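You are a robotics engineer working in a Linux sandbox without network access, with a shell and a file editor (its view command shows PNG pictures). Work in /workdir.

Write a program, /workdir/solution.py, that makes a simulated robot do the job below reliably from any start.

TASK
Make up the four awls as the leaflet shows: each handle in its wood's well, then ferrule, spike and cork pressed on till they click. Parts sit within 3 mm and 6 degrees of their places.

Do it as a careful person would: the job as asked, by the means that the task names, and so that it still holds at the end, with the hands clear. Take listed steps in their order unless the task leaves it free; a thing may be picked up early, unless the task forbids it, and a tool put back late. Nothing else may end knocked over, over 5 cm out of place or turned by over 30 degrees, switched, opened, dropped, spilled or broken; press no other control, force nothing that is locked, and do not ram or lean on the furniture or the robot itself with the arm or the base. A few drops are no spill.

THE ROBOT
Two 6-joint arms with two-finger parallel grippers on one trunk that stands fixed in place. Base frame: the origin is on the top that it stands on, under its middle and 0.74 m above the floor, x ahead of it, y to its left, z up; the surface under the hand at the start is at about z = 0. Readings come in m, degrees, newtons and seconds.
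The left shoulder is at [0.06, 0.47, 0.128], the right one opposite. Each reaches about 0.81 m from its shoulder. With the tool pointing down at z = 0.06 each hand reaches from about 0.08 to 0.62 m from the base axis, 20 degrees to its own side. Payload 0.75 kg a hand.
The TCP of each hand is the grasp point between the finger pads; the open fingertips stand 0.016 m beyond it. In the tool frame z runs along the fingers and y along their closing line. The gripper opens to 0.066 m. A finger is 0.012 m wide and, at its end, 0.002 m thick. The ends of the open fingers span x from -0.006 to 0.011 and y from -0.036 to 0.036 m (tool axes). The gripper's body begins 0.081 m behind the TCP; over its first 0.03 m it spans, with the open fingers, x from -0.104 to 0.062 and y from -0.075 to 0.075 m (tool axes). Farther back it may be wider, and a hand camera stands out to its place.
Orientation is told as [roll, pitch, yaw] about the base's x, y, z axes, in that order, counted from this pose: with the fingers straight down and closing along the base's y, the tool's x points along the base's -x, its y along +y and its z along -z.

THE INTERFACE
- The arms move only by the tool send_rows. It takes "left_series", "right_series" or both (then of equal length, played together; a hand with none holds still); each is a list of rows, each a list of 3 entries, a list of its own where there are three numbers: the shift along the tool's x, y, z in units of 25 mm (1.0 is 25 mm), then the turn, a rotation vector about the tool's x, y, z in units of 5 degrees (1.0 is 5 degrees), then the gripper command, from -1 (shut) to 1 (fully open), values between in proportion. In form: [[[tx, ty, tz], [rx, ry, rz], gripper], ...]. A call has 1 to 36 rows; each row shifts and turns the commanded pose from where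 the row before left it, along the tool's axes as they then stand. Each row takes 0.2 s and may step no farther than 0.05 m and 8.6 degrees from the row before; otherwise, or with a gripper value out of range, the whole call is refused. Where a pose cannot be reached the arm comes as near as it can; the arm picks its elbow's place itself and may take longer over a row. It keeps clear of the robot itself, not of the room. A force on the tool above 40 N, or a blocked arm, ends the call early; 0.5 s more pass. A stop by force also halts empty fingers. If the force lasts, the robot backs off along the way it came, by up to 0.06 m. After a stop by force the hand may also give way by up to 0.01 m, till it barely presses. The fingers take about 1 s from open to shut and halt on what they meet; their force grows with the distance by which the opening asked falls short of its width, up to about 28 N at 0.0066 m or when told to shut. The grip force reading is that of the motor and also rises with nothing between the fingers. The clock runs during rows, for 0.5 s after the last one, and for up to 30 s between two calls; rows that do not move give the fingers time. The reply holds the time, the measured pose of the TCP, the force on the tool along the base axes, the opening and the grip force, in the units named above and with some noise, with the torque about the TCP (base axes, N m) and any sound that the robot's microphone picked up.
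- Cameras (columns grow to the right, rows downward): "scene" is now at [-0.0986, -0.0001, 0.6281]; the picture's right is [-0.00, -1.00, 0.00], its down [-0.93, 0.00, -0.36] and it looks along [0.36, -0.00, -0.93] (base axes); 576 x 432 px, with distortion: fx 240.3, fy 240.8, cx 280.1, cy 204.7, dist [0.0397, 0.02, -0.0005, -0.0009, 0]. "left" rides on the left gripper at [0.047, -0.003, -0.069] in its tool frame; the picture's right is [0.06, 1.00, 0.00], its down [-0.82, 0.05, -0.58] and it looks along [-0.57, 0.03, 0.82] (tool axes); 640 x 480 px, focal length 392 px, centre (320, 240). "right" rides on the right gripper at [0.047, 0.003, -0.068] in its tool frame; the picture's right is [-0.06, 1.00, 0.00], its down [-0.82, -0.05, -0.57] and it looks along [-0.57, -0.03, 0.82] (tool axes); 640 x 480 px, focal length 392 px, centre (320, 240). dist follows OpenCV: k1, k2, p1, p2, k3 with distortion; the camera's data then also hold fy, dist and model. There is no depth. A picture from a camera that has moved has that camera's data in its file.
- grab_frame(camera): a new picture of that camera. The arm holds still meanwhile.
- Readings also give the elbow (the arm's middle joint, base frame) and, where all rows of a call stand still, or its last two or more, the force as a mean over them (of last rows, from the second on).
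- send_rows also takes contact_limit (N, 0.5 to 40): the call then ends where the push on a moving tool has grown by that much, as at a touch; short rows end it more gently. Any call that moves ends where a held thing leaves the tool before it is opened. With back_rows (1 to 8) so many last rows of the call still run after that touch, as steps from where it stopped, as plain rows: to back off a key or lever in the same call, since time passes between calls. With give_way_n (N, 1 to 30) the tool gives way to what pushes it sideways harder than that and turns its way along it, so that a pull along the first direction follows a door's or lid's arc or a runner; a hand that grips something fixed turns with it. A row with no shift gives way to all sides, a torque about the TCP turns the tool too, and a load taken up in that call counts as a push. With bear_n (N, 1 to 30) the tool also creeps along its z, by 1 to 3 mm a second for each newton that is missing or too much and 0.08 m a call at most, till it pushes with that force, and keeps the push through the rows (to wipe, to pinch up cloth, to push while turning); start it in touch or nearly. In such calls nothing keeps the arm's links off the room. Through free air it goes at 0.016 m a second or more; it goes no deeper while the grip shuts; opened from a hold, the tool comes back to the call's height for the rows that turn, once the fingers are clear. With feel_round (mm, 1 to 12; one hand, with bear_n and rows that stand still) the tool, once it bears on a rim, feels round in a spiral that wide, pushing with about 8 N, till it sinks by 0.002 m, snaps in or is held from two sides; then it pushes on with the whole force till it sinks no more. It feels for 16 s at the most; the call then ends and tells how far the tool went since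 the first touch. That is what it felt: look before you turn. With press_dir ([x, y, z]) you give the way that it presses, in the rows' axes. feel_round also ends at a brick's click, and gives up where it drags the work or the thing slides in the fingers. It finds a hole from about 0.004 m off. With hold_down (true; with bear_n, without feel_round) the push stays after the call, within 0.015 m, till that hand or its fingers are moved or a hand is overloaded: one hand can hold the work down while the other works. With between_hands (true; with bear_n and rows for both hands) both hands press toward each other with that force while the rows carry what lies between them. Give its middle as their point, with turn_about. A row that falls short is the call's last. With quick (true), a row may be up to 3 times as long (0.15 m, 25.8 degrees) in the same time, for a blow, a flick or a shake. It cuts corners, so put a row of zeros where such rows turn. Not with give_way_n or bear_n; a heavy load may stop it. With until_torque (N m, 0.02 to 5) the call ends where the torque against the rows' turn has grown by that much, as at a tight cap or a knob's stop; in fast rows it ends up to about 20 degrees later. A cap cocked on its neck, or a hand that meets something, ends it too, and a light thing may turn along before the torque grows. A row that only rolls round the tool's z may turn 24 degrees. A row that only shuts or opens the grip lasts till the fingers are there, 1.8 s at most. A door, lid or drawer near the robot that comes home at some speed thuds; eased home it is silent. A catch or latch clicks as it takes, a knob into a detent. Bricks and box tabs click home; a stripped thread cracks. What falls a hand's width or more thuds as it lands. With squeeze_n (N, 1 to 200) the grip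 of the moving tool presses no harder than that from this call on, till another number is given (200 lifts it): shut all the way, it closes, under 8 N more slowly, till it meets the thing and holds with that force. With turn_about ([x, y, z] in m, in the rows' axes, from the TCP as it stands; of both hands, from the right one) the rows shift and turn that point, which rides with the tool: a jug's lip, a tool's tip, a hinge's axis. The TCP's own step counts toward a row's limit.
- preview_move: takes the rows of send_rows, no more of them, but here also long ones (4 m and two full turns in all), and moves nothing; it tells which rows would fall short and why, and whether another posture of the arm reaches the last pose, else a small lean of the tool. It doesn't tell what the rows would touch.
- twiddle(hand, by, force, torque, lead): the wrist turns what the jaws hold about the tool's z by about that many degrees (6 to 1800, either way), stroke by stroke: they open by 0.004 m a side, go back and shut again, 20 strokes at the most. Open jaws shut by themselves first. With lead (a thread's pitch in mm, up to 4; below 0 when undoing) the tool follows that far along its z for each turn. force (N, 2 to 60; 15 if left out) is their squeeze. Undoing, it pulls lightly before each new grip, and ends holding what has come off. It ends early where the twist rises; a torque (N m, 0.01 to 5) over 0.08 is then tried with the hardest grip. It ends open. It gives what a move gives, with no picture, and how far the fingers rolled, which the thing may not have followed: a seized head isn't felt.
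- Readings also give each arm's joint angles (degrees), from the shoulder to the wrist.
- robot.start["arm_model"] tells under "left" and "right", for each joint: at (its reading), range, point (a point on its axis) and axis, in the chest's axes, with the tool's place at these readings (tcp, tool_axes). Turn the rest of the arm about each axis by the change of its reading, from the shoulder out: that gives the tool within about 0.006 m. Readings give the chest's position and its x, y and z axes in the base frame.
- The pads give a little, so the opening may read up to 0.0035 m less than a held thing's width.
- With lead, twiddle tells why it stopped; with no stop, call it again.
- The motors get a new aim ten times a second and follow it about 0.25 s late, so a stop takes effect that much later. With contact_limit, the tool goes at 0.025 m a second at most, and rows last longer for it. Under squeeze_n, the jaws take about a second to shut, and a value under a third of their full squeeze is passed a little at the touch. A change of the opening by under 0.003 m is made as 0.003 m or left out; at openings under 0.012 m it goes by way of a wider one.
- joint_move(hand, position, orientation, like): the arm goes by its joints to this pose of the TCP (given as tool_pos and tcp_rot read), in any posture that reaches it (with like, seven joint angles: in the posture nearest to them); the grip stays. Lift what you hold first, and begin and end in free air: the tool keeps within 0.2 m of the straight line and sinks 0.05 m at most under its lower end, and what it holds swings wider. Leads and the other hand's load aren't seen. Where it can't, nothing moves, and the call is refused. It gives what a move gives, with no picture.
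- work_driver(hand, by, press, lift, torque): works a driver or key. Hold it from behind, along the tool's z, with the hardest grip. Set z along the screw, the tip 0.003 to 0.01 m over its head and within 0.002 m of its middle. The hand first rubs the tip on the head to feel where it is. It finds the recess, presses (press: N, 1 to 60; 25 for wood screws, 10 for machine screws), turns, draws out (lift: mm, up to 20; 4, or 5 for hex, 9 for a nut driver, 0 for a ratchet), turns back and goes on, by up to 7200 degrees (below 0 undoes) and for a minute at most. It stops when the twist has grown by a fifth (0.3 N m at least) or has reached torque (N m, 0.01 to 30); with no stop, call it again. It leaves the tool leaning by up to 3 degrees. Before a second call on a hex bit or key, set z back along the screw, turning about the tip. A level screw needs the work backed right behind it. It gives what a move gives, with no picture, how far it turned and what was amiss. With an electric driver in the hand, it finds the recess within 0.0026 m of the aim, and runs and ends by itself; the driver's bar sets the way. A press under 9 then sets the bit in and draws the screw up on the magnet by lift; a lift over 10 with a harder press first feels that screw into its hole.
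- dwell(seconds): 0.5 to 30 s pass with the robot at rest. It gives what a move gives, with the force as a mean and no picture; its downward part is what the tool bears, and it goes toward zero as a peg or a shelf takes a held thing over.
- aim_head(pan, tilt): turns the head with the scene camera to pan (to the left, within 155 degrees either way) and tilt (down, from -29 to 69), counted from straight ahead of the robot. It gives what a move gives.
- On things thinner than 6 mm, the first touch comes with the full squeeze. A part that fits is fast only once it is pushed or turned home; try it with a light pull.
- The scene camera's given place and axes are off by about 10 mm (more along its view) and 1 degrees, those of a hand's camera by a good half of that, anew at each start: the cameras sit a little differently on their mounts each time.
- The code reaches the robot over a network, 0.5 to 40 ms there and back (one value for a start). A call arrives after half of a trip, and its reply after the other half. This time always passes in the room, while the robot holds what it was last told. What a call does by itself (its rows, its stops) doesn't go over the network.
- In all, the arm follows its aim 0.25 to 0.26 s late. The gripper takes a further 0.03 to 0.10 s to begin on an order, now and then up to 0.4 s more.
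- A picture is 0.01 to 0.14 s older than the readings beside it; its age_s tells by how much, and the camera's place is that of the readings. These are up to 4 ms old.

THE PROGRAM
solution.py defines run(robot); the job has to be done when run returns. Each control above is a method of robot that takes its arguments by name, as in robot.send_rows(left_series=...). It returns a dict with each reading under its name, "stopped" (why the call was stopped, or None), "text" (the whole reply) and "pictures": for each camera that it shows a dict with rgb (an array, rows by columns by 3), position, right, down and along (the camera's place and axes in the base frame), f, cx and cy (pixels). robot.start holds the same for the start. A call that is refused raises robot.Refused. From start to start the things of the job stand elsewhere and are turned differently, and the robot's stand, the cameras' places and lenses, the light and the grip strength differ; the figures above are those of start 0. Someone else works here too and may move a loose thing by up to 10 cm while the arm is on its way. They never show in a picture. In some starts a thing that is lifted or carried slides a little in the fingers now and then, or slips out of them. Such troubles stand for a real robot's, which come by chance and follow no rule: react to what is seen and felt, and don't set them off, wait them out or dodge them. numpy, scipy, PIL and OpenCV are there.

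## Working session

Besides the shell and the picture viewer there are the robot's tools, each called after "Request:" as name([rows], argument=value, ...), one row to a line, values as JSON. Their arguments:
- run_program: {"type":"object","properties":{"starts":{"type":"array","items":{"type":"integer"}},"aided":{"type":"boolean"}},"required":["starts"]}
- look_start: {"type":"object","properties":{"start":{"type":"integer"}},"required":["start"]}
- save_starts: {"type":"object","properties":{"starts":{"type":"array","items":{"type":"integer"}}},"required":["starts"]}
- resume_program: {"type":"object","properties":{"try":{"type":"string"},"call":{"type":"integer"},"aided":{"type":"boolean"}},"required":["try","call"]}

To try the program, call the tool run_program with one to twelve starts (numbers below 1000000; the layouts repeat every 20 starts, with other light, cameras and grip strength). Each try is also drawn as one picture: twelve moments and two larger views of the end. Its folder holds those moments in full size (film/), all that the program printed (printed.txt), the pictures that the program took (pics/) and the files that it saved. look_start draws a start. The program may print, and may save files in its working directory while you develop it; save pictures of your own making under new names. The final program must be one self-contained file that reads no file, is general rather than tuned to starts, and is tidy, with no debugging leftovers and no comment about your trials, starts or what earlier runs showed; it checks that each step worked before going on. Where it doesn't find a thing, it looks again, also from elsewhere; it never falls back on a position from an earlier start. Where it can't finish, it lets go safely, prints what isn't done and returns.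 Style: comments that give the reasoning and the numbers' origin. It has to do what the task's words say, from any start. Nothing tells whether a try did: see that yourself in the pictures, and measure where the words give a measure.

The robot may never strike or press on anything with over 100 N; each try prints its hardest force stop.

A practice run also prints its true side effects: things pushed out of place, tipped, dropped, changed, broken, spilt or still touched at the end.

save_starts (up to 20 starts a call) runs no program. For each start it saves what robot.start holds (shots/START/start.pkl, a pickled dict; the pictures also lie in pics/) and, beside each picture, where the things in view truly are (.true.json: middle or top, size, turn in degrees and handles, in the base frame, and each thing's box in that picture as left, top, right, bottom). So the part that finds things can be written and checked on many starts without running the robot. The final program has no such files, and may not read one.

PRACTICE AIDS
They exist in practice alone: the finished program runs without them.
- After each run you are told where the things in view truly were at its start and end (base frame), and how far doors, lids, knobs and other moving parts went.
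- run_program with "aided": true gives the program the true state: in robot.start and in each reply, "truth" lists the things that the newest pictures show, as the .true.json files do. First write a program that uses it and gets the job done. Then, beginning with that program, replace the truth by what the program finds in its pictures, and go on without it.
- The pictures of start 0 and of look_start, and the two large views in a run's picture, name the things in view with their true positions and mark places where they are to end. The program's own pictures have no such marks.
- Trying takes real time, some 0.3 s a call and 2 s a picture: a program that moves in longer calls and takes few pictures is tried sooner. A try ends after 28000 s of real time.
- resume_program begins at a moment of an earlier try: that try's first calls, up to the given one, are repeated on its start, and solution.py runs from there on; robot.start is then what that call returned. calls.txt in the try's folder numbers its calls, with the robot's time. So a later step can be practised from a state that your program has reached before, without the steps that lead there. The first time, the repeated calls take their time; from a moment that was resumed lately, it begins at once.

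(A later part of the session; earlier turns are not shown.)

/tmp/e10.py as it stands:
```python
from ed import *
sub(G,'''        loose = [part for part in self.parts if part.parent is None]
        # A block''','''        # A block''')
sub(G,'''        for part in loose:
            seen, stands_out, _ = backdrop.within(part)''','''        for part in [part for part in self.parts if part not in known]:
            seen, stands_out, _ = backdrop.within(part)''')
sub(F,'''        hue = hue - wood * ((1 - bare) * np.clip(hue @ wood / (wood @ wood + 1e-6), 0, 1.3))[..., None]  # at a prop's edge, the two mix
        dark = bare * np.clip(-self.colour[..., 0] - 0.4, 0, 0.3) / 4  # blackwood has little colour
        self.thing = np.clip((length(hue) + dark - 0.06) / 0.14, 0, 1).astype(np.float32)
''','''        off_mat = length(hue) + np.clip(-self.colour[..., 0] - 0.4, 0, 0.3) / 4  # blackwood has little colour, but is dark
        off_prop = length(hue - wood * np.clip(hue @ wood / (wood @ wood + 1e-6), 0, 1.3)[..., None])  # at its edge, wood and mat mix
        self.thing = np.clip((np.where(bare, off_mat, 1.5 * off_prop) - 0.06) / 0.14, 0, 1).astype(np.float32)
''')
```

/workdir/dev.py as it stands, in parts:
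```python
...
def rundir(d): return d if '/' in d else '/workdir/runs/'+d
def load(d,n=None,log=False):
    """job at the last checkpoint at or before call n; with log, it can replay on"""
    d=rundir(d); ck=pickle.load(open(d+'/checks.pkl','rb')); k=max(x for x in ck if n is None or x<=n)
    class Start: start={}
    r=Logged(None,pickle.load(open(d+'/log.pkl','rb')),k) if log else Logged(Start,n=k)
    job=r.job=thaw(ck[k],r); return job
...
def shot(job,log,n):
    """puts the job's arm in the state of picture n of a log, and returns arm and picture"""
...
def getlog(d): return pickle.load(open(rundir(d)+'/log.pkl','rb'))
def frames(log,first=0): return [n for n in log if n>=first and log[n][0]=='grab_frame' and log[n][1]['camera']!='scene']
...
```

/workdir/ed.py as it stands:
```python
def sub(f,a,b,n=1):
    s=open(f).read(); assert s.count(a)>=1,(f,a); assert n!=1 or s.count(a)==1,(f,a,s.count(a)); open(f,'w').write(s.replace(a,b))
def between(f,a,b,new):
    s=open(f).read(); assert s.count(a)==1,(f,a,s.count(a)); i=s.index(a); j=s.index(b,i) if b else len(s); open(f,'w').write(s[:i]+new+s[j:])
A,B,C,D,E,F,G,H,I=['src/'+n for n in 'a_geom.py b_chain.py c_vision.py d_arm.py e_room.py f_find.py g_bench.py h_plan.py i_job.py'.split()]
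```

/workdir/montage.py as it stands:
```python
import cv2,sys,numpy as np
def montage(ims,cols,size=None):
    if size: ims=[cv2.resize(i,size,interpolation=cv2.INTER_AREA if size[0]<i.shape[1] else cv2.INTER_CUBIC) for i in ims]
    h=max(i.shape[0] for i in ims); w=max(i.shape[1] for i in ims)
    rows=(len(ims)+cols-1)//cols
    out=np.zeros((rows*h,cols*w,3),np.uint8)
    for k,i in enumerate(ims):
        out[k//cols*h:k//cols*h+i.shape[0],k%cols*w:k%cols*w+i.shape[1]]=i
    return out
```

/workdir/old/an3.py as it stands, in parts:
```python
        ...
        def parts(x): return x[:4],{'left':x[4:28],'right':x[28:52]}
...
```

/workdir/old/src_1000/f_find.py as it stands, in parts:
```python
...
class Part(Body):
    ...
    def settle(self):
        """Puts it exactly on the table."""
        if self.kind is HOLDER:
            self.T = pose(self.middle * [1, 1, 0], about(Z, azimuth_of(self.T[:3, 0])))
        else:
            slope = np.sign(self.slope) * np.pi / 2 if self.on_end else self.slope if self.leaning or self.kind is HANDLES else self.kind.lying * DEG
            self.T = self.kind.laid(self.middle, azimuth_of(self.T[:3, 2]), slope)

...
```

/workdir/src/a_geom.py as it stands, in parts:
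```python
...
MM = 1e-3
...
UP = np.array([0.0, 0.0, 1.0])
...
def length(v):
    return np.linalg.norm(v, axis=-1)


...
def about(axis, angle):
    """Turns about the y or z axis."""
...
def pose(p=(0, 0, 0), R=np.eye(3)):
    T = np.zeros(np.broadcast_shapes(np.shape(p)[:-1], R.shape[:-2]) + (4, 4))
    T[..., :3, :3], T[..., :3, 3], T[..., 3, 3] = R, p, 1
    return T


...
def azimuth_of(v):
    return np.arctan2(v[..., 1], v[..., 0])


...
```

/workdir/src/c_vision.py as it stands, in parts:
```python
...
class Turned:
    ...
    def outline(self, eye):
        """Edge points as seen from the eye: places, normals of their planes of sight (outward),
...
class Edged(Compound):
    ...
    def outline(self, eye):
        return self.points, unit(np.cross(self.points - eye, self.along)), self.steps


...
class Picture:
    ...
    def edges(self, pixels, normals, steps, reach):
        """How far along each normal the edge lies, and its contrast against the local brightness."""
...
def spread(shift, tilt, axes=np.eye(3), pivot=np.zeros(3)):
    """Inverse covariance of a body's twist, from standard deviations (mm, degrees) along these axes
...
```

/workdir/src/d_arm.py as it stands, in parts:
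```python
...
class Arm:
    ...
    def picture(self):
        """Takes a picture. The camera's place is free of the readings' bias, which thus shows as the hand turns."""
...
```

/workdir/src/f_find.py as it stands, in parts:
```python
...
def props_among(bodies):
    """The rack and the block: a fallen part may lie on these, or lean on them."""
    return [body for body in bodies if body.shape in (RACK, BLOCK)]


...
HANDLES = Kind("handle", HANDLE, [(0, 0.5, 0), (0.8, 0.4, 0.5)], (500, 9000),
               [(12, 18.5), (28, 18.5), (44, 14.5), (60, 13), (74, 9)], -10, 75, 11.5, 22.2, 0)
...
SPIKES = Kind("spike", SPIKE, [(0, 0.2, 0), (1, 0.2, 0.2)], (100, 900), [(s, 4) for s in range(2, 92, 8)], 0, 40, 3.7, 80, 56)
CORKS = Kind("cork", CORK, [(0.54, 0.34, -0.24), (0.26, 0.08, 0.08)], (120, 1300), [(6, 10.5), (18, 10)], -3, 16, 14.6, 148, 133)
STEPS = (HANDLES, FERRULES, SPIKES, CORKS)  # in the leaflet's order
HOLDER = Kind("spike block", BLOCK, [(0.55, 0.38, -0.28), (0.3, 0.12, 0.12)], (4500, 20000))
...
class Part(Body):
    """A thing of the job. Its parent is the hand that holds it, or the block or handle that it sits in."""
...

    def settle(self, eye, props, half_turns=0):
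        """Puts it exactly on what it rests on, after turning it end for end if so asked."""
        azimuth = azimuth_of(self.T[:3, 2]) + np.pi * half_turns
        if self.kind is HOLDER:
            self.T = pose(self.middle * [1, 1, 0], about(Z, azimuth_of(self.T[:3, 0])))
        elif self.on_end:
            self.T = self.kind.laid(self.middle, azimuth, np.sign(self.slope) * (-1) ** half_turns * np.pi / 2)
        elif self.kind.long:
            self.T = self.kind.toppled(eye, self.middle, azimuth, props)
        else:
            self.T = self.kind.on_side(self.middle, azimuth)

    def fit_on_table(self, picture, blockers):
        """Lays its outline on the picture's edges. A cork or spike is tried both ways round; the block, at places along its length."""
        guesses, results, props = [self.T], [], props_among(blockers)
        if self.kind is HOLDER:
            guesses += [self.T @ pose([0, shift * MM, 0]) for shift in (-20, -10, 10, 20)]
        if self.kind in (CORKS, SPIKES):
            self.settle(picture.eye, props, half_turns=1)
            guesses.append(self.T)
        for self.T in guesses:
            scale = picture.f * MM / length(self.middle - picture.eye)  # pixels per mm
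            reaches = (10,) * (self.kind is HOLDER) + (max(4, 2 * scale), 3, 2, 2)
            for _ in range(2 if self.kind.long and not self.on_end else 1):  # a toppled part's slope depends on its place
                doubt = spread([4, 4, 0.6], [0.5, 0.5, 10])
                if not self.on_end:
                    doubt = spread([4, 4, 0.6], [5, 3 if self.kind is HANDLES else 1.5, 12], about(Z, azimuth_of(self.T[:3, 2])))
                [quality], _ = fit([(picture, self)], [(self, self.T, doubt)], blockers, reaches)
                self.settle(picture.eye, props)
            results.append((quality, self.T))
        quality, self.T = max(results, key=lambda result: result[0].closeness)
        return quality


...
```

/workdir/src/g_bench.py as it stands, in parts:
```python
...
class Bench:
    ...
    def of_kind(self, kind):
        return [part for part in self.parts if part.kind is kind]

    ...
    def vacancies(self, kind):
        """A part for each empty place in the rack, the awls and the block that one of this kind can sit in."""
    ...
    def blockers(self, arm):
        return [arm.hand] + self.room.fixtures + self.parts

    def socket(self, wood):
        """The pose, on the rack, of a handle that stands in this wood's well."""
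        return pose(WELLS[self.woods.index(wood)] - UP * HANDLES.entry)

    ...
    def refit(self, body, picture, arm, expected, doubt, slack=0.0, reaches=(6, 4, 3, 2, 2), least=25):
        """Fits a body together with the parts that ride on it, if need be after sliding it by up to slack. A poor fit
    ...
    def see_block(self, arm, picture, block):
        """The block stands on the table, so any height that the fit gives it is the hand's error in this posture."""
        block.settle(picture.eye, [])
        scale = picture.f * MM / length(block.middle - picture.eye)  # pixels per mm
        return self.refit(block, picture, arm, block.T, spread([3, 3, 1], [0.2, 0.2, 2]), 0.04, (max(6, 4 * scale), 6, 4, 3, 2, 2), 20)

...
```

View /workdir/v/m.png

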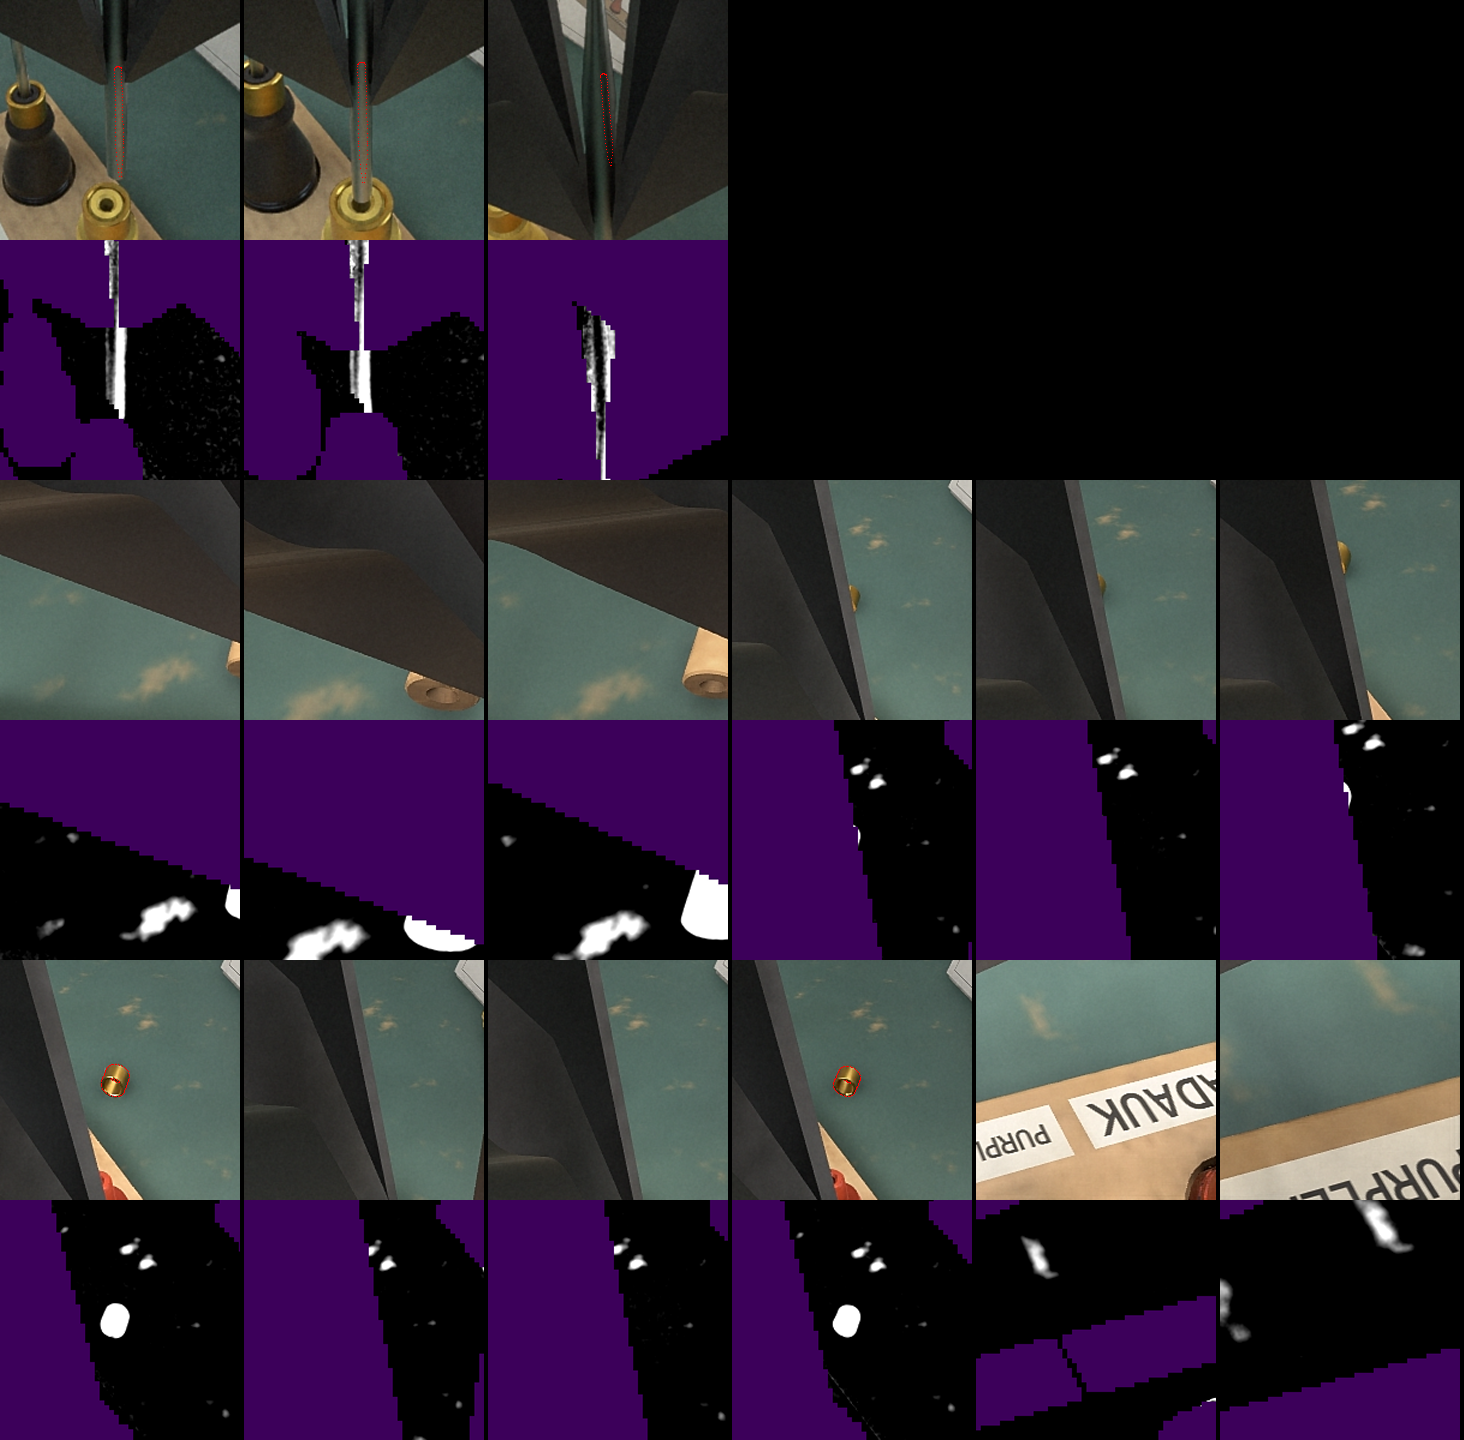

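```bash
cd /workdir && cat > /tmp/e12.py <<'EOF'
from ed import *
sub(F,'''    def settle(self, eye, props, half_turns=0):
        """Puts it exactly on what it rests on, after turning it end for end if so asked."""
        azimuth = azimuth_of(self.T[:3, 2]) + np.pi * half_turns
''','''    def settle(self, eye, props):
        """Puts it exactly on what it rests on."""
        azimuth = azimuth_of(self.T[:3, 2])
''')
sub(F,"np.sign(self.slope) * (-1) ** half_turns * np.pi / 2","np.sign(self.slope) * np.pi / 2")
between(F,'''        """Lays its outline on the picture's edges. A cork or spike''','''            scale = picture.f''','''        """Lays its outline on the picture's edges. A cork or spike is tried both ways round; a spike or
        the block, also at places along its length."""
        guesses, results, props = [self.T], [], props_among(blockers)
        if self.kind is HOLDER:
            guesses += [self.T @ pose([0, shift * MM, 0]) for shift in (-20, -10, 10, 20)]
        if self.kind is SPIKES:
            guesses += [self.T @ pose(shift * MM * UP) for shift in (-12, -8, -4, 4, 8, 12)]
        if self.kind in (CORKS, SPIKES):
            guesses += [T @ pose(self.shape.height * UP, about(Y, np.pi)) for T in guesses]
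        for self.T in guesses:
            self.settle(picture.eye, props)
''')
EOF
PYTHONPATH=. python /tmp/e12.py; (python t_fall.py 038_start0 spike 435 530 30 v/b.png;  for n in 626 724 783; do python t_fall.py 038_start0 spike $n $n 1 v/b.png; done; python t_fall.py 038_start15 spike 446 475 9 v/b.png ) 2>&1 | grep -E "\(|^t|Err" > /tmp/a.txt &  (python t_fall.py 034_start2 boxwood 1 1 1 v/a.png; python t_fall.py 034_start2 handle 91 300 12 v/a.png; python t_fall.py 038_start13 handle 101 800 24 v/c.png;  python t_fall.py 038_start14 handle 195 230 8 v/c.png) 2>&1 | grep -E "\(|^t|Err"; wait; cat /tmp/a.txt
```

```text
Traceback (most recent call last):
KeyError: 'boxwood'
Traceback (most recent call last):
AttributeError: 'Arm' object has no attribute 'bias'
108 range 0.36 tilt 100 ('handle', [-4, 0, 0], 100, 69, [0.87, 1.0, 0.98, 187.0, 0.88]) [0.47]
t35
205 range 0.23 tilt 100 ('handle', [4, -2, 0], 100, -179, [0.95, 0.96, 0.92, 203.0, 0.78]) []
211 range 0.19 tilt 100 ('handle', [4, -1, 0], 100, -179, [0.96, 1.0, 0.92, 202.0, 0.72]) []
213 range 0.13 tilt 100 ('handle', [4, 0, 0], 100, -178, [0.95, 0.97, 0.86, 171.0, 0.69]) []
222 range 0.20 tilt 99 ('handle', [3, -1, 0], 100, 158, [0.87, 0.94, 0.89, 187.0, 0.79]) []
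228 range 0.19 tilt 99 ('handle', [3, -1, 0], 100, 158, [0.78, 1.0, 0.9, 218.0, 0.7]) []
230 range 0.14 tilt 99 ('handle', [2, -1, 0], 100, 158, [0.73, 1.0, 0.9, 223.0, 0.63]) []
t7
441 range 0.37 tilt 57 ('spike', [1, 0, -1], 58, -7, [0.78, 0.69, 0.91, 80.0, 0.8]) [0.43]
444 range 0.34 tilt 57 ('spike', [1, 1, -1], 58, -6, [0.81, 0.73, 0.91, 82.0, 0.79]) [0.0, 0.0]
461 range 0.39 tilt 57 ('spike', [-15, 6, -7], 116, 166, [0.75, 0.66, 0.97, 38.0, 0.93]) [0.0]
519 range 0.32 tilt 57 ('spike', [2, 1, -1], 58, -6, [0.85, 0.75, 0.84, 82.0, 0.66]) [0.0, 0.0]
521 range 0.26 tilt 57 ('spike', [1, 1, -1], 58, -6, [0.81, 0.75, 0.93, 81.0, 0.63]) [0.0, 0.0, 0.0]
530 range 0.29 tilt 57 ('spike', [1, 1, -1], 58, -6, [0.81, 0.74, 0.84, 82.0, 0.73]) [0.0, 0.0, 0.0]
t59
t1
t2
t3
450 range 0.33 tilt 90 ('spike', [7, 1, 0], 90, -93, [0.98, 1.0, 1.0, 82.0, 0.91]) []
t5
```

```bash
cd /workdir && python t_fall.py 038_start13 handle 195 700 18 v/c.png
```

```text
199 range 0.25 tilt 100 [0.0]
202 range 0.18 tilt 100 [0.0]
204 range 0.12 tilt 100 [0.0]
215 range 0.14 tilt 100 [0.0]
217 range 0.09 tilt 100 [0.0]
229 range 0.18 tilt 100 ('handle', [-4, -1, 0], 100, 74, [0.67, 1.0, 0.96, 204.0, 0.83]) [0.0]
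235 range 0.35 tilt 100 ('handle', [-4, -1, 0], 100, 74, [0.88, 1.0, 0.96, 227.0, 0.83]) []
238 range 0.18 tilt 100 [0.0]
240 range 0.12 tilt 100 [0.0]
248 range 0.21 tilt 95 []
251 range 0.18 tilt 95 []
257 range 0.34 tilt 95 []
260 range 0.32 tilt 95 [0.29]
287 range 0.38 tilt 95 []
293 range 0.18 tilt 95 [0.0]
295 range 0.13 tilt 95 [0.0]
303 range 0.20 tilt 99 []
306 range 0.19 tilt 99 []
t22
```

View /workdir/v/c.png

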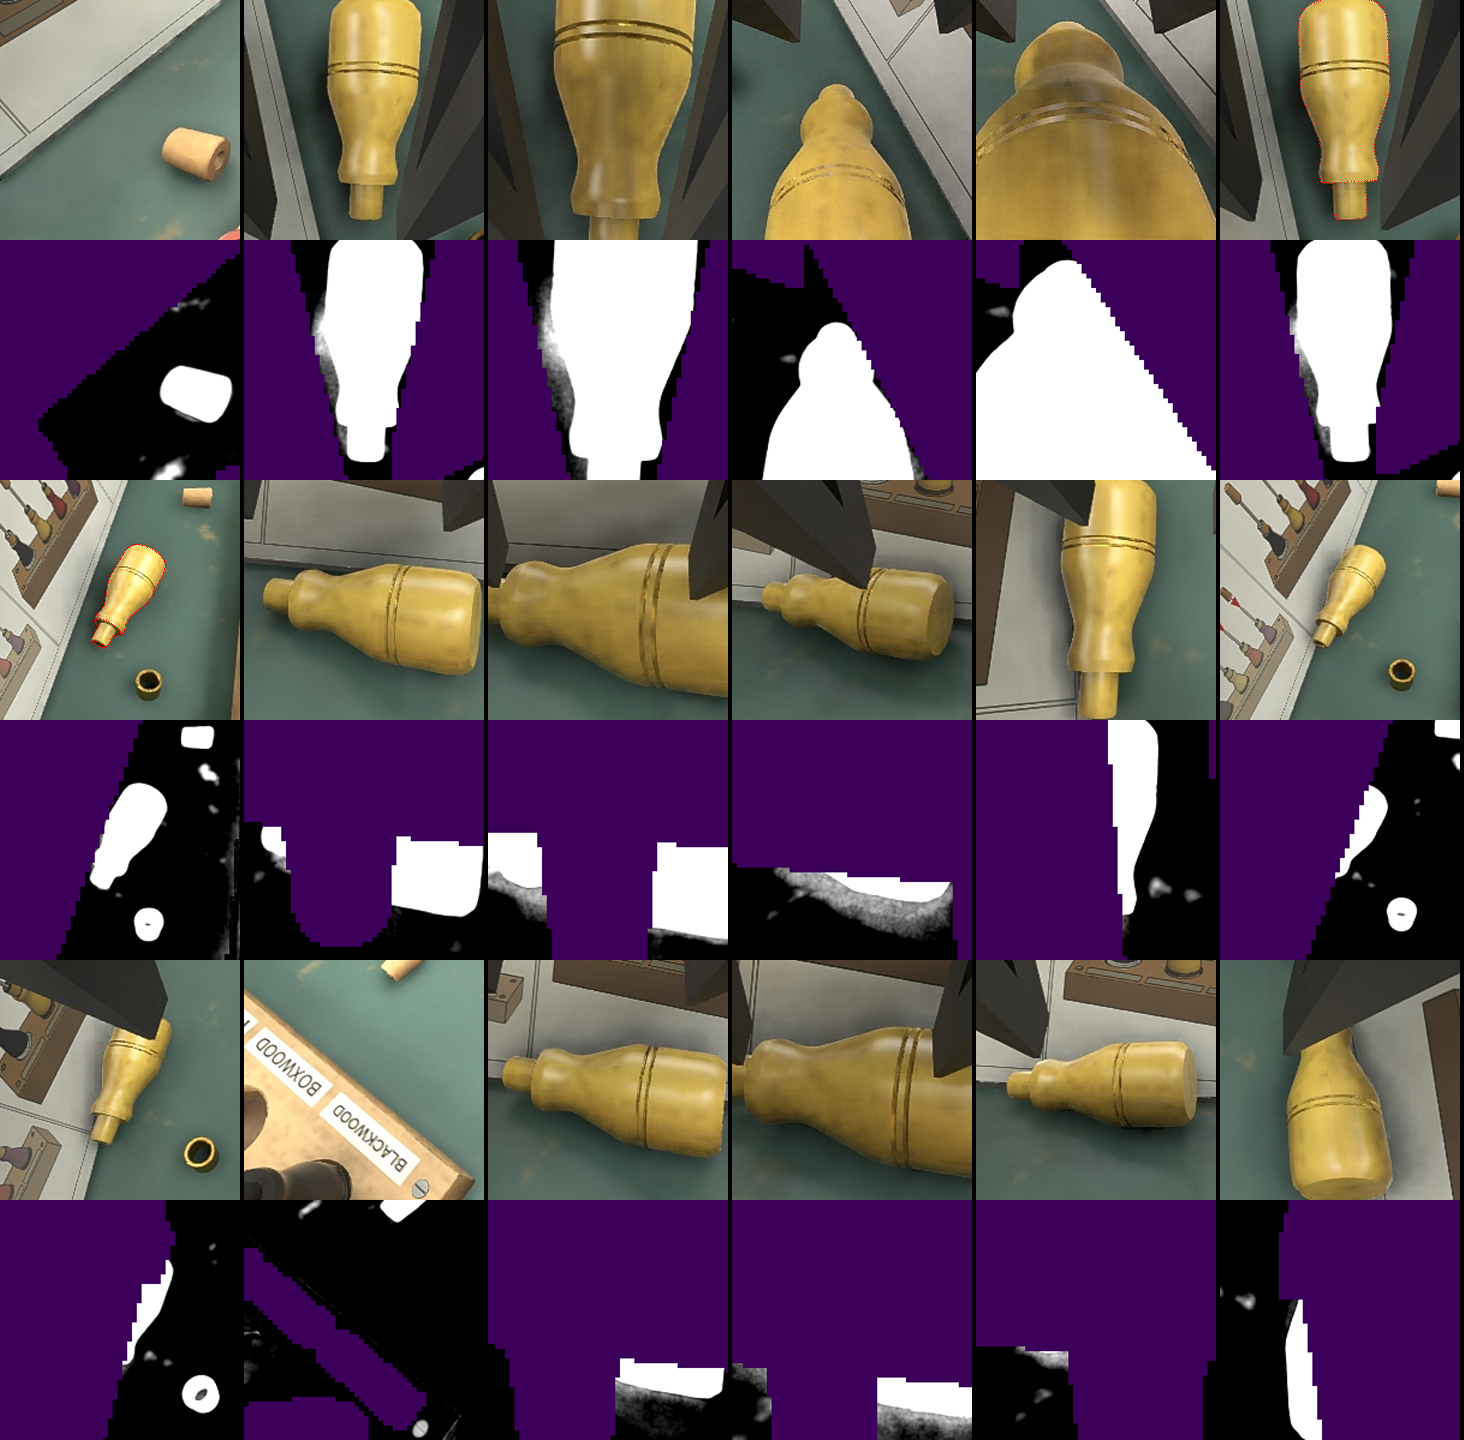

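```bash
cd /workdir && cat > t_vac.py <<'EOF'
from dev import *
import dev
dev.note=lambda *a: None
R={}
for d in sys.argv[1:]:
    log=getlog(d); ck=pickle.load(open(rundir(d)+'/checks.pkl','rb')); ks=sorted(ck)
    for n0 in ks:
        job=load(d,n0); b=job.bench
        if any(a.held for a in b.arms): continue
        for N in frames(log,n0+1)[:1]:
            arm,pic=shot(job,log,N); blk=b.of_kind(HOLDER)
            if blk: b.see_block(arm,pic,blk[0])
            def test(part,tag):
                if length(part.middle-pic.eye)<0.3:
                    n=len(pic.outline(part,b.blockers(arm))[0])
                    s=b.refit(part,pic,arm,part.world,spread([1,1,2],1),4*MM,least=40)
                    if s is not None: R.setdefault((part.kind.name,tag),[]).append((round(float(s),2),n,d[4:],N))
            for kind in STEPS:
                if kind is HANDLES:
                    V=[Part(kind,b.socket(w),b.rack,w) for w in b.woods if not any(p.wood==w and p.seated for p in b.parts)]
                else: V=b.vacancies(kind)
                for p in V: test(p,'empty')
                for p in [p for p in b.of_kind(kind) if p.parent and (kind is CORKS or not any(q.kind is STEPS[STEPS.index(kind)+1] and q.parent is (p if kind is HANDLES else p.parent) for q in b.parts))]:
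                    b.parts.remove(p); test(Part(kind,p.T,p.parent),'full'); b.parts.append(p)
for k in sorted(R):
    s=np.array([x[0] for x in R[k]]); print(k,len(s),np.percentile(s,[10,25,50,90,100]),sorted(R[k])[-3:] if k[1]=='empty' else (s>0.8).mean())
EOF
python t_vac.py 037_start4 037_start7 037_start12 > /tmp/a.txt 2>&1 & python t_vac.py 037_start5 037_start9 036_start1; wait; cat /tmp/a.txt
```

```text
('cork', 'empty') 12 [0.03 0.06 0.13 0.28 0.36] [(0.27, 113, 'start9', 753), (0.28, 119, 'start9', 692), (0.36, 123, 'start1', 662)]
('cork', 'full') 26 [0.88 0.91 0.94 0.97 0.98] 1.0
('ferrule', 'empty') 3 [0.35 0.37 0.40 0.49 0.51] [(0.34, 90, 'start9', 240), (0.4, 41, 'start1', 214), (0.51, 47, 'start5', 338)]
('ferrule', 'full') 25 [0.86 0.90 0.94 0.99 1.00] 0.96
('handle', 'empty') 4 [0.16 0.17 0.17 0.19 0.19] [(0.17, 64, 'start9', 103), (0.18, 161, 'start9', 103), (0.19, 141, 'start5', 104)]
('handle', 'full') 13 [0.87 0.90 0.93 0.98 0.98] 1.0
('spike', 'empty') 15 [0.08 0.15 0.24 0.37 0.57] [(0.33, 51, 'start5', 560), (0.39, 53, 'start5', 518), (0.57, 58, 'start9', 717)]
('spike', 'full') 41 [0.83 0.88 0.90 0.96 1.00] 0.926829268292683
('cork', 'empty') 12 [0.13 0.19 0.27 0.49 0.50] [(0.47, 94, 'start7', 450), (0.49, 88, 'start7', 498), (0.5, 90, 'start4', 645)]
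('cork', 'full') 22 [0.78 0.83 0.88 0.95 0.96] 0.8636363636363636
('ferrule', 'empty') 2 [0.58 0.60 0.64 0.69 0.71] [(0.56, 60, 'start7', 264), (0.71, 68, 'start12', 310)]
('ferrule', 'full') 19 [0.80 0.84 0.92 0.96 1.00] 0.8947368421052632
('handle', 'empty') 6 [0.17 0.18 0.24 0.35 0.44] [(0.26, 147, 'start7', 134), (0.27, 153, 'start4', 120), (0.44, 26, 'start4', 120)]
('handle', 'full') 5 [0.82 0.88 0.89 0.92 0.93] 0.8
('spike', 'empty') 13 [0.11 0.12 0.21 0.29 0.48] [(0.26, 50, 'start4', 280), (0.3, 54, 'start4', 572), (0.48, 50, 'start7', 309)]
('spike', 'full') 36 [0.81 0.86 0.93 0.98 1.00] 0.9166666666666666
```

```bash
cd /workdir && ls && wc -l src/*.py && cat mk.sh && cat e10.py && cat e5.py && ./mk.sh && python lint.py
```

```text
__pycache__
allT.pkl
an.py
band.pkl
calfits.pkl
cmpf.py
dev.py
devhook.py
dips.py
e1.py
e10.py
e2.py
e3.py
e4.py
e5.py
e6.py
e7.py
e8.py
e9.py
ed.py
fing.pkl
heard.py
lg.sh
lint.py
map.py
mk.sh
montage.py
old
p1.py
p10.py
p11.py
p2.py
p3.py
p4.py
p5.py
p6.py
p7.py
p8.py
p9.py
pics
plot.py
pv.py
pz.py
rackfit.pkl
racks.pkl
runs
sb.sh
sheet.py
shots
solution.py
src
start0
t_band.py
t_band2.py
t_band3.py
t_band4.py
t_blk.py
t_c16.py
t_click.py
t_cmd.py
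t_colour.py
t_det.py
t_f2.py
t_fall.py
t_h.py
t_j.py
t_j2.py
t_j3.py
t_j4.py
t_j5.py
t_label.py
t_p2.py
t_p3.py
t_palm.py
t_plan.py
t_rel.py
t_slide.py
t_surv.py
t_surv2.py
t_surv3.py
t_tilt.py
t_time.py
t_tr.py
t_vac.py
t_wedge.py
t_x.py
top0.py
top1.py
v
vis0.py
   102 src/a_geom.py
    41 src/b_chain.py
   422 src/c_vision.py
   266 src/d_arm.py
   129 src/e_room.py
   333 src/f_find.py
   367 src/g_bench.py
   262 src/h_plan.py
   329 src/i_job.py
  2251 total
#!/bin/bash
cd /workdir && cat src/[a-i]_*.py devhook.py ${1:-e5.py} > solution.py && python -m py_compile solution.py
# drops parts on purpose, to practise the recovery
def run(robot):
    rng = np.random.default_rng(int(robot.start['left_tool_pos'][0] * 1e4 + robot.start['right_tool_pos'][1] * -1e7) + SEED)
    DEV['most'] = 30; drops = {}; send, take = Arm.send, Job.take
    def _take(self, arm, part, T):
        k = part.kind.name; DEV['drop'] = None
        if drops.get(k, 0) < 1 and rng.random() < 0.5:
            drops[k] = drops.get(k, 0) + 1; DEV['drop'] = 2 if rng.random() < 0.6 else 3
        return take(self, arm, part, T)
    def _send(self, commands, **o):
        if self.held and DEV.get('drop'):
            DEV['drop'] -= 1
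            if not DEV['drop']:
                k = int(len(commands) * rng.uniform(0.4, 0.85)); send(self, commands[:k]); self.set_opening(self.held.kind.width + 0.012)
                note('DROPPED', self.held.kind.name, self.held.middle / MM); self.send([self.sent] * 6); self.set_opening(0)
                raise Setback('dropped on purpose')
        return send(self, commands, **o)
    Arm.send, Job.take = _send, _take
    dev_run(robot, lambda job: job.run())
SEED = 1
def run(robot):
    dev_run(robot, lambda job: job.run())
unused ['BOX_EDGES', 'base64', 'os', 'run']
unused methods ['persistent_id', 'persistent_load']
odd attrs []
```

```bash
cd /workdir && cat src/i_job.py
```

```text
# ---------------------------------------------------------------- the job

class Job:
    """Works through the leaflet. Every move is chosen from what the bench holds at that moment, so
    after a setback the work simply goes on from what is seen."""

    def __init__(self, robot):
        self.robot, self.bench = robot, Bench(robot)
        self.room, self.planner = self.bench.room, Planner(self.bench)
        self.ways, self.deliveries = [], 0  # for the held part: where it may go, and how often that has been tried

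    @contextmanager
    def attempt(self, arm, T):
        """A pose stays on the planner's list of failures unless the work at it goes through."""
        self.planner.failed.append((arm, T))
        yield
        self.planner.failed.pop()

    # ---- the hand's moves

    def approach(self, arm, part, T, opening, gap=0.0):
        """Brings the empty hand to a pose at a part, or a gap above it, looking twice on the way. Returns the pose as corrected."""
        arm.set_opening(opening, wait=False)
        self.room.travel(arm, shifted(T, 0.09 * way_back(T)))
        station = (apply(T, PAD) - part.world[:3, 3]) @ part.world[:3, 2] * UP
        for far in (True, False):
            before = part.world
            self.bench.see(arm, part, far)
            R = rotation_onto(before[:3, 2], part.world[:3, 2]) if not part.on_end else np.eye(3)
            moved = pose(apply(part.world, station), R) @ pose(-apply(before, station)) @ T
            note('approach', part.kind.name, far, twist_to(T, moved) * TW)  #D
            if (length(twist_to(T, moved).reshape(2, 3)) > [0.015, 15 * DEG]).any():
                raise Setback(f"the {part.kind.name} was not where it had been")
            T = off_ground(moved, opening, part)
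            if far:
                way = arm.solve(np.array([shifted(T, back * way_back(T)) for back in (0, 0.03, 0.06)]))
                if self.room.clearance(arm, way, opening, self.bench.company(part.parent) + [part], landing=True).min() < -1.5 * MM:
                    raise Setback(f"something stood in the way to the {part.kind.name}")
            arm.slide(shifted(T, 0.03 * way_back(T) if far else gap * UP))
        for _ in range(2):
            pad, goal = apply(arm.hand.T, PAD), apply(T, PAD) + gap * UP
            note('trim', (goal - pad) / MM)  #D
            if length(goal - pad) < 1.2 * MM:  # every move errs by about half of that
                break
            arm.trim(pad, goal)
        return T

    def withdraw(self, arm, opening):
        arm.set_opening(opening)
        arm.held = None
        arm.slide(0.06 * way_back(arm.hand.T))

    def leave(self, arm, part):
        """Withdraws from a part, and if it sits in something, sees afresh that both stand as they should."""
        self.withdraw(arm, part.kind.opening)
        if part.parent:
            arm.sighted.clear()
            self.bench.see(arm, part, far=False)

    def take(self, arm, part, T):
        kind, depth = part.kind, self.planner.resting(part).depth
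        self.approach(arm, part, T, kind.opening)
        arm.set_opening(0)
        note('grip', kind.name, arm.opening / MM)  #D
        if not kind.fits(arm.opening):
            self.withdraw(arm, kind.opening)
            raise Setback(f"the fingers missed the {kind.name}")
        # The pads have centred it between them.
        part.attach(arm.hand)
        axis, pad = part.T[:3, 2], apply(part.T, UP * kind.station)
        part.T = pose(pad * [1, 0, 1], rotation_onto(axis, axis * [1, 0, 1])) @ pose(-pad) @ part.T
        part.hold, part.seated, arm.held = part.T, False, part
        arm.slide((depth + HOVER) * UP, step=0.005)
        arm.slide(way_in(arm.hand.T))
        self.bench.see_held(arm, self.bench.look(arm))

    def drag(self, part):
        """Draws a part along the table, where it cannot fall however it sits in the fingers."""
        arm, T, opening, shift = self.planner.choose_drag(part)
        with self.attempt(arm, T):
            self.approach(arm, part, T, opening)
            arm.set_opening(0)
            note('pinch', arm.opening / MM)  #D
            arm.slide(shift + 2 * MM * UP, step=0.005)
            part.T, part.range = shifted(part.T, shift), 1
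            self.withdraw(arm, opening)
        self.bench.notice(arm, self.bench.look(arm), keen=True)

    def straighten(self):
        """Sets a wedged awl upright by its topmost part. Tells whether there was one."""
        for handle in self.bench.of_kind(HANDLES):
            if handle.wedged:
                top = max(self.bench.riders(handle), key=lambda part: STEPS.index(part.kind))
                arm, T = self.planner.choose_pinch(top)
                with self.attempt(arm, T):
                    self.approach(arm, top, T, top.kind.opening)
                    arm.set_opening(0)
                    note('straighten', arm.opening / MM, handle.T[:2, 2] / DEG)  #D
                    arm.slide(self.bench.rack.T @ self.bench.socket(handle.wood) @ inverse(handle.world) @ arm.hand.T, step=0.003)
                    handle.wedged = False
                    self.leave(arm, top)
                return True
        return False

    def over(self, arm, stop, height):
        """The tool pose that holds the part in line with its stop, at a height over the mouth."""
        T, axis = arm.held.world, UP if stop.parent else stop.world[:3, 2]
        return pose(stop.mouth + height * UP, rotation_onto(T[:3, 2], axis)) @ pose(-T[:3, 3]) @ arm.hand.T

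    def size_up(self, arm, base=None):
        """Looks at the held part, and at the awl or block that it is to go in."""
        picture = self.bench.look(arm)
        if isinstance(base, Part):
            share = self.bench.see_base(arm, picture, base)
            note('base', share, base.T[:3, 3] / MM, base.T[:2, 2] / DEG)  #D
        self.bench.see_held(arm, picture)
        if not arm.held.kind.fits(arm.opening):
            raise Setback(f"the {arm.held.kind.name} was not between the fingers")
        return picture

    def insert(self, arm, stop):
        """Lines the part up and dips it in. One picture tells least along its line of sight, so further tries go that way."""
        part, further = arm.held, 0
        for offset in (0, 0, 1.5, -1.5, 3, -3):
            picture = self.size_up(arm, stop.parent)
            for _ in range(2):
                note('line up', (stop.mouth + HOVER * UP - part.world[:3, 3]) / MM, 'axis', part.world[:2, 2] / DEG)  #D
                if length(stop.mouth + HOVER * UP - part.world[:3, 3]) < 3 * MM and angle_between(part.world[:3, 2], UP) < 2 * DEG:
                    break
                arm.slide(self.over(arm, stop, HOVER))
                picture = self.size_up(arm, stop.parent)
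            aim = stop.mouth + (further + offset * MM) * unit((part.world[:3, 3] - picture.eye) * [1, 1, 0])
            for _ in range(3):
                if length((aim - part.world[:3, 3])[:2]) > 0.8 * MM:
                    arm.trim(part.world[:3, 3], aim + 0.8 * HOVER * UP)
                    note('trimmed', (part.world[:3, 3] - aim) / MM)  #D
            arm.feel_down(part.world[:3, 3], aim - 6 * MM * UP)
            note('dipped', offset, further / MM, (part.world[:3, 3] - aim) / MM, self.robot.last[arm.side + '_force'])  #D
            self.size_up(arm)
            sunk = stop.mouth[2] - part.world[2, 3]
            note('dipped seen', (part.world[:3, 3] - stop.mouth) / MM)  #D
            if sunk > 4 * MM:
                return
            # A foot that seems to be below the rim on which it stands is nearer to the camera than it seems.
            further = np.clip(0.5 * sunk, -1.2 * MM, 1.2 * MM)
            arm.trim(part.world[:3, 3], aim + HOVER * UP)
        raise Setback(f"the {part.kind.name} would not go in")

    def lower(self, arm, stop):
        """Lowers the part until it is borne, which must be at about the right height: beside a spike, a cork goes down just as easily."""
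        part, rest = arm.held, stop.world[:3, 3]
        if stop.parent and part.world[2, 3] > rest[2] + 7 * MM:
            arm.slide(self.over(arm, stop, 5 * MM - stop.depth), step=0.004)
            note('lowered', (part.world[:3, 3] - rest) / MM, self.robot.last[arm.side + '_force'])  #D
        borne = arm.feel_down(part.world[:3, 3], rest - 7 * MM * UP)
        arm.relax()
        if not borne or part.world[2, 3] - rest[2] > 5 * MM + 0.1 * stop.depth:
            arm.slide((stop.mouth[2] + HOVER - part.world[2, 3]) * UP, step=0.004)
            raise Setback(f"the {part.kind.name} did not come to rest in its place")

    def deliver(self, arm, stop, T):
        """Takes the held part to a stop and leaves it there."""
        part, kind, clicks = arm.held, arm.held.kind, arm.clicks
        self.room.travel(arm, shifted(T, (stop.depth + HOVER) * UP + way_in(T)))
        hold = part.T
        picture = self.size_up(arm, stop.parent)
        if (length(twist_to(hold, part.T).reshape(2, 3)) > [0.012, 8 * DEG]).any():
            raise Setback(f"the {kind.name} slid in the fingers")
        if not stop.parent:
            self.bench.notice(arm, picture, keen=False)
            if any(length(other.middle - stop.mouth) < 0.025 for other in self.bench.parts):
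                raise Setback("the place for setting down was taken")
        arm.slide(self.over(arm, stop, HOVER))
        if stop.parent:
            self.insert(arm, stop)
        else:
            self.size_up(arm)
        self.lower(arm, stop)
        part.parent, part.T, part.range = stop.parent, stop.T, 0.2
        part.clicked = arm.clicks > clicks and bool(self.bench.company(stop.parent))
        part.seated = stop.final or part.clicked
        self.leave(arm, part)

    def press(self, part):
        """Presses a part that sits on its awl till it clicks."""
        kind = part.kind
        arm, T, point, opening = self.planner.choose_press(part)
        clicks, gap = arm.clicks, 0 if kind is SPIKES else 3 * MM
        with self.attempt(arm, T):
            T = self.approach(arm, part, T, opening, gap)
            if kind is SPIKES:
                arm.set_opening(0)
                note('grip', kind.name, arm.opening / MM)  #D
            else:
                arm.feel_down(apply(arm.hand.T, point), apply(T, point) - 7 * MM * UP)
            # The stiffest, the ferrule, takes 15 to 24 N on top of the joints' friction. What bears 30 N twice was home already.
            part.presses += arm.clicks == clicks and arm.press(apply(arm.hand.T, point), 30, 7 * MM)
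            part.clicked = arm.clicks > clicks or part.presses == 2
            if kind is not SPIKES:
                arm.slide(6 * MM * UP)
            self.leave(arm, part)
            if not part.clicked:
                raise Setback(f"the {kind.name} did not click")

    # ---- the order of things

    def goals(self, kind, parts, early):
        """Where parts may go to stay. Spikes fill the wells from the far end, so that an empty handle
        nearer to the block can pass them from one arm to the other."""
        if kind is HANDLES:
            return [Stop(kind, self.bench.socket(part.wood), self.bench.rack, True, part.wood) for part in parts]
        handles = self.bench.wanting(SPIKES if early else kind)
        if kind is SPIKES:
            handles = [max(handles, key=lambda handle: length(handle.middle - parts[0].middle))]
        return [Stop(kind, pose(UP * kind.home), handle, True) for handle in handles]

    def put_down(self):
        """Takes a held part to its next stop, or after three failures to any relay, to be gripped anew. Tells whether there was one."""
        for arm in self.bench.arms:
            if arm.held:
                self.deliveries += 1
                stop, T = self.planner.choose_stop(arm, self.ways if self.deliveries <= 3 else [])
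                with self.attempt(arm, T):
                    self.deliver(arm, stop, T)
                return True
        return False

    def advance(self, kind, early=False):
        """Does the next thing toward fitting all parts of a kind, or if early toward having them where they
        can be reached later. Tells whether there was any."""
        bench = self.bench
        if self.put_down() or self.straighten():
            return True
        seated = [part for part in bench.of_kind(kind) if part.seated]
        for part in seated:
            if not part.clicked and kind is not HANDLES:
                self.press(part)
                return True

        def spare():
            return [part for part in bench.of_kind(kind) if not part.seated and not any(part.wood == other.wood for other in seated if other.wood)]

        wanted = 4 - len(seated) if kind is HANDLES else len(bench.wanting(SPIKES if early else kind))
        # A part that has just gone missing is sought at once, lest the hand land on it.
        near = bench.last_place.pop(kind, None)
        bench.search(lambda: len(spare()) >= wanted, near, 12 if near is not None else 0)
        if not wanted or not bench.search(spare, near):
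            return False
        plan = self.planner.choose_grip(spare(), self.goals(kind, spare(), early), early)
        if plan and plan.arm:
            self.ways, self.deliveries = plan.ways, 0
            with self.attempt(plan.arm, plan.T):
                self.take(plan.arm, plan.part, plan.T)
        elif plan and not plan.part.parent:
            self.drag(plan.part)
        elif plan:
            raise Setback(f"the {kind.name} was out of reach")
        return bool(plan)

    def inspect(self):
        """Looks once more at each cork that is on, and so at its awl."""
        if self.straighten():
            return True
        for cork in [part for part in self.bench.of_kind(CORKS) if part.clicked]:
            arm, T, _, opening = self.planner.choose_press(cork)
            with self.attempt(arm, T):
                self.room.travel(arm, shifted(T, 0.09 * way_back(T)))
                self.bench.see(arm, cork, far=True)

    def recover(self):
        """Finds out whether a held part is still there, and lifts the hands clear."""
        for arm in self.bench.arms:
            try:
                if arm.held:
                    arm.set_opening(0)
                    if not arm.held.kind.fits(arm.opening):
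                        self.bench.forget(arm.held)
                        arm.held = None
                elif arm.grip == -1:
                    arm.set_opening(arm.opening + 0.014)
                if arm.hand.T[2, 3] < 0.2:
                    arm.slide(0.04 * UP)
                arm.get_in_step()
            except (Setback, self.robot.Refused) as trouble:
                print("While backing off:", trouble)

    def persist(self, step, patience):
        """Repeats a step until it has nothing more to do, or has failed too often."""
        while patience:
            try:
                if not step():
                    return True
            except Exception as trouble:  # besides setbacks: a refused call, or a fit with nothing to go on
                print("Setback:", trouble)
                isinstance(trouble, Setback) or traceback.print_exc(file=sys.stdout)  #D
                note('SETBACK', trouble)  #D
                patience -= 1
                self.recover()
        return False

    def survey(self, most):
        self.bench.search(lambda: all(len(self.bench.of_kind(kind)) >= 4 for kind in STEPS), most=most)

    def work(self):
        self.persist(lambda: self.survey(25), 3)
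        for kind in STEPS:
            if kind is SPIKES:
                self.persist(lambda: self.survey(25), 3)
                self.persist(lambda: self.advance(CORKS, early=True), 6)
            self.persist(lambda: self.advance(kind), 12)
        self.persist(self.inspect, 4)

    def undone(self):
        done = {(part.parent.wood if part.clicked else part.wood, part.kind)
                for part in self.bench.parts if part.clicked or (part.seated and part.kind is HANDLES)}
        return [f"the {kind.name} of the {wood.lower()} awl" for kind in STEPS for wood in WOODS if (wood, kind) not in done]

    def run(self):
        if self.persist(self.bench.draw_back, 3) and self.persist(self.bench.prepare, 3):
            self.work()
            if self.undone():
                self.work()
        self.ways = []
        self.persist(self.put_down, 4)
        for arm in self.bench.arms:
            self.persist(lambda: self.room.park(arm), 3)
        print("Not done: " + ", ".join(self.undone()) if self.undone() else "All four awls are made up.")
```

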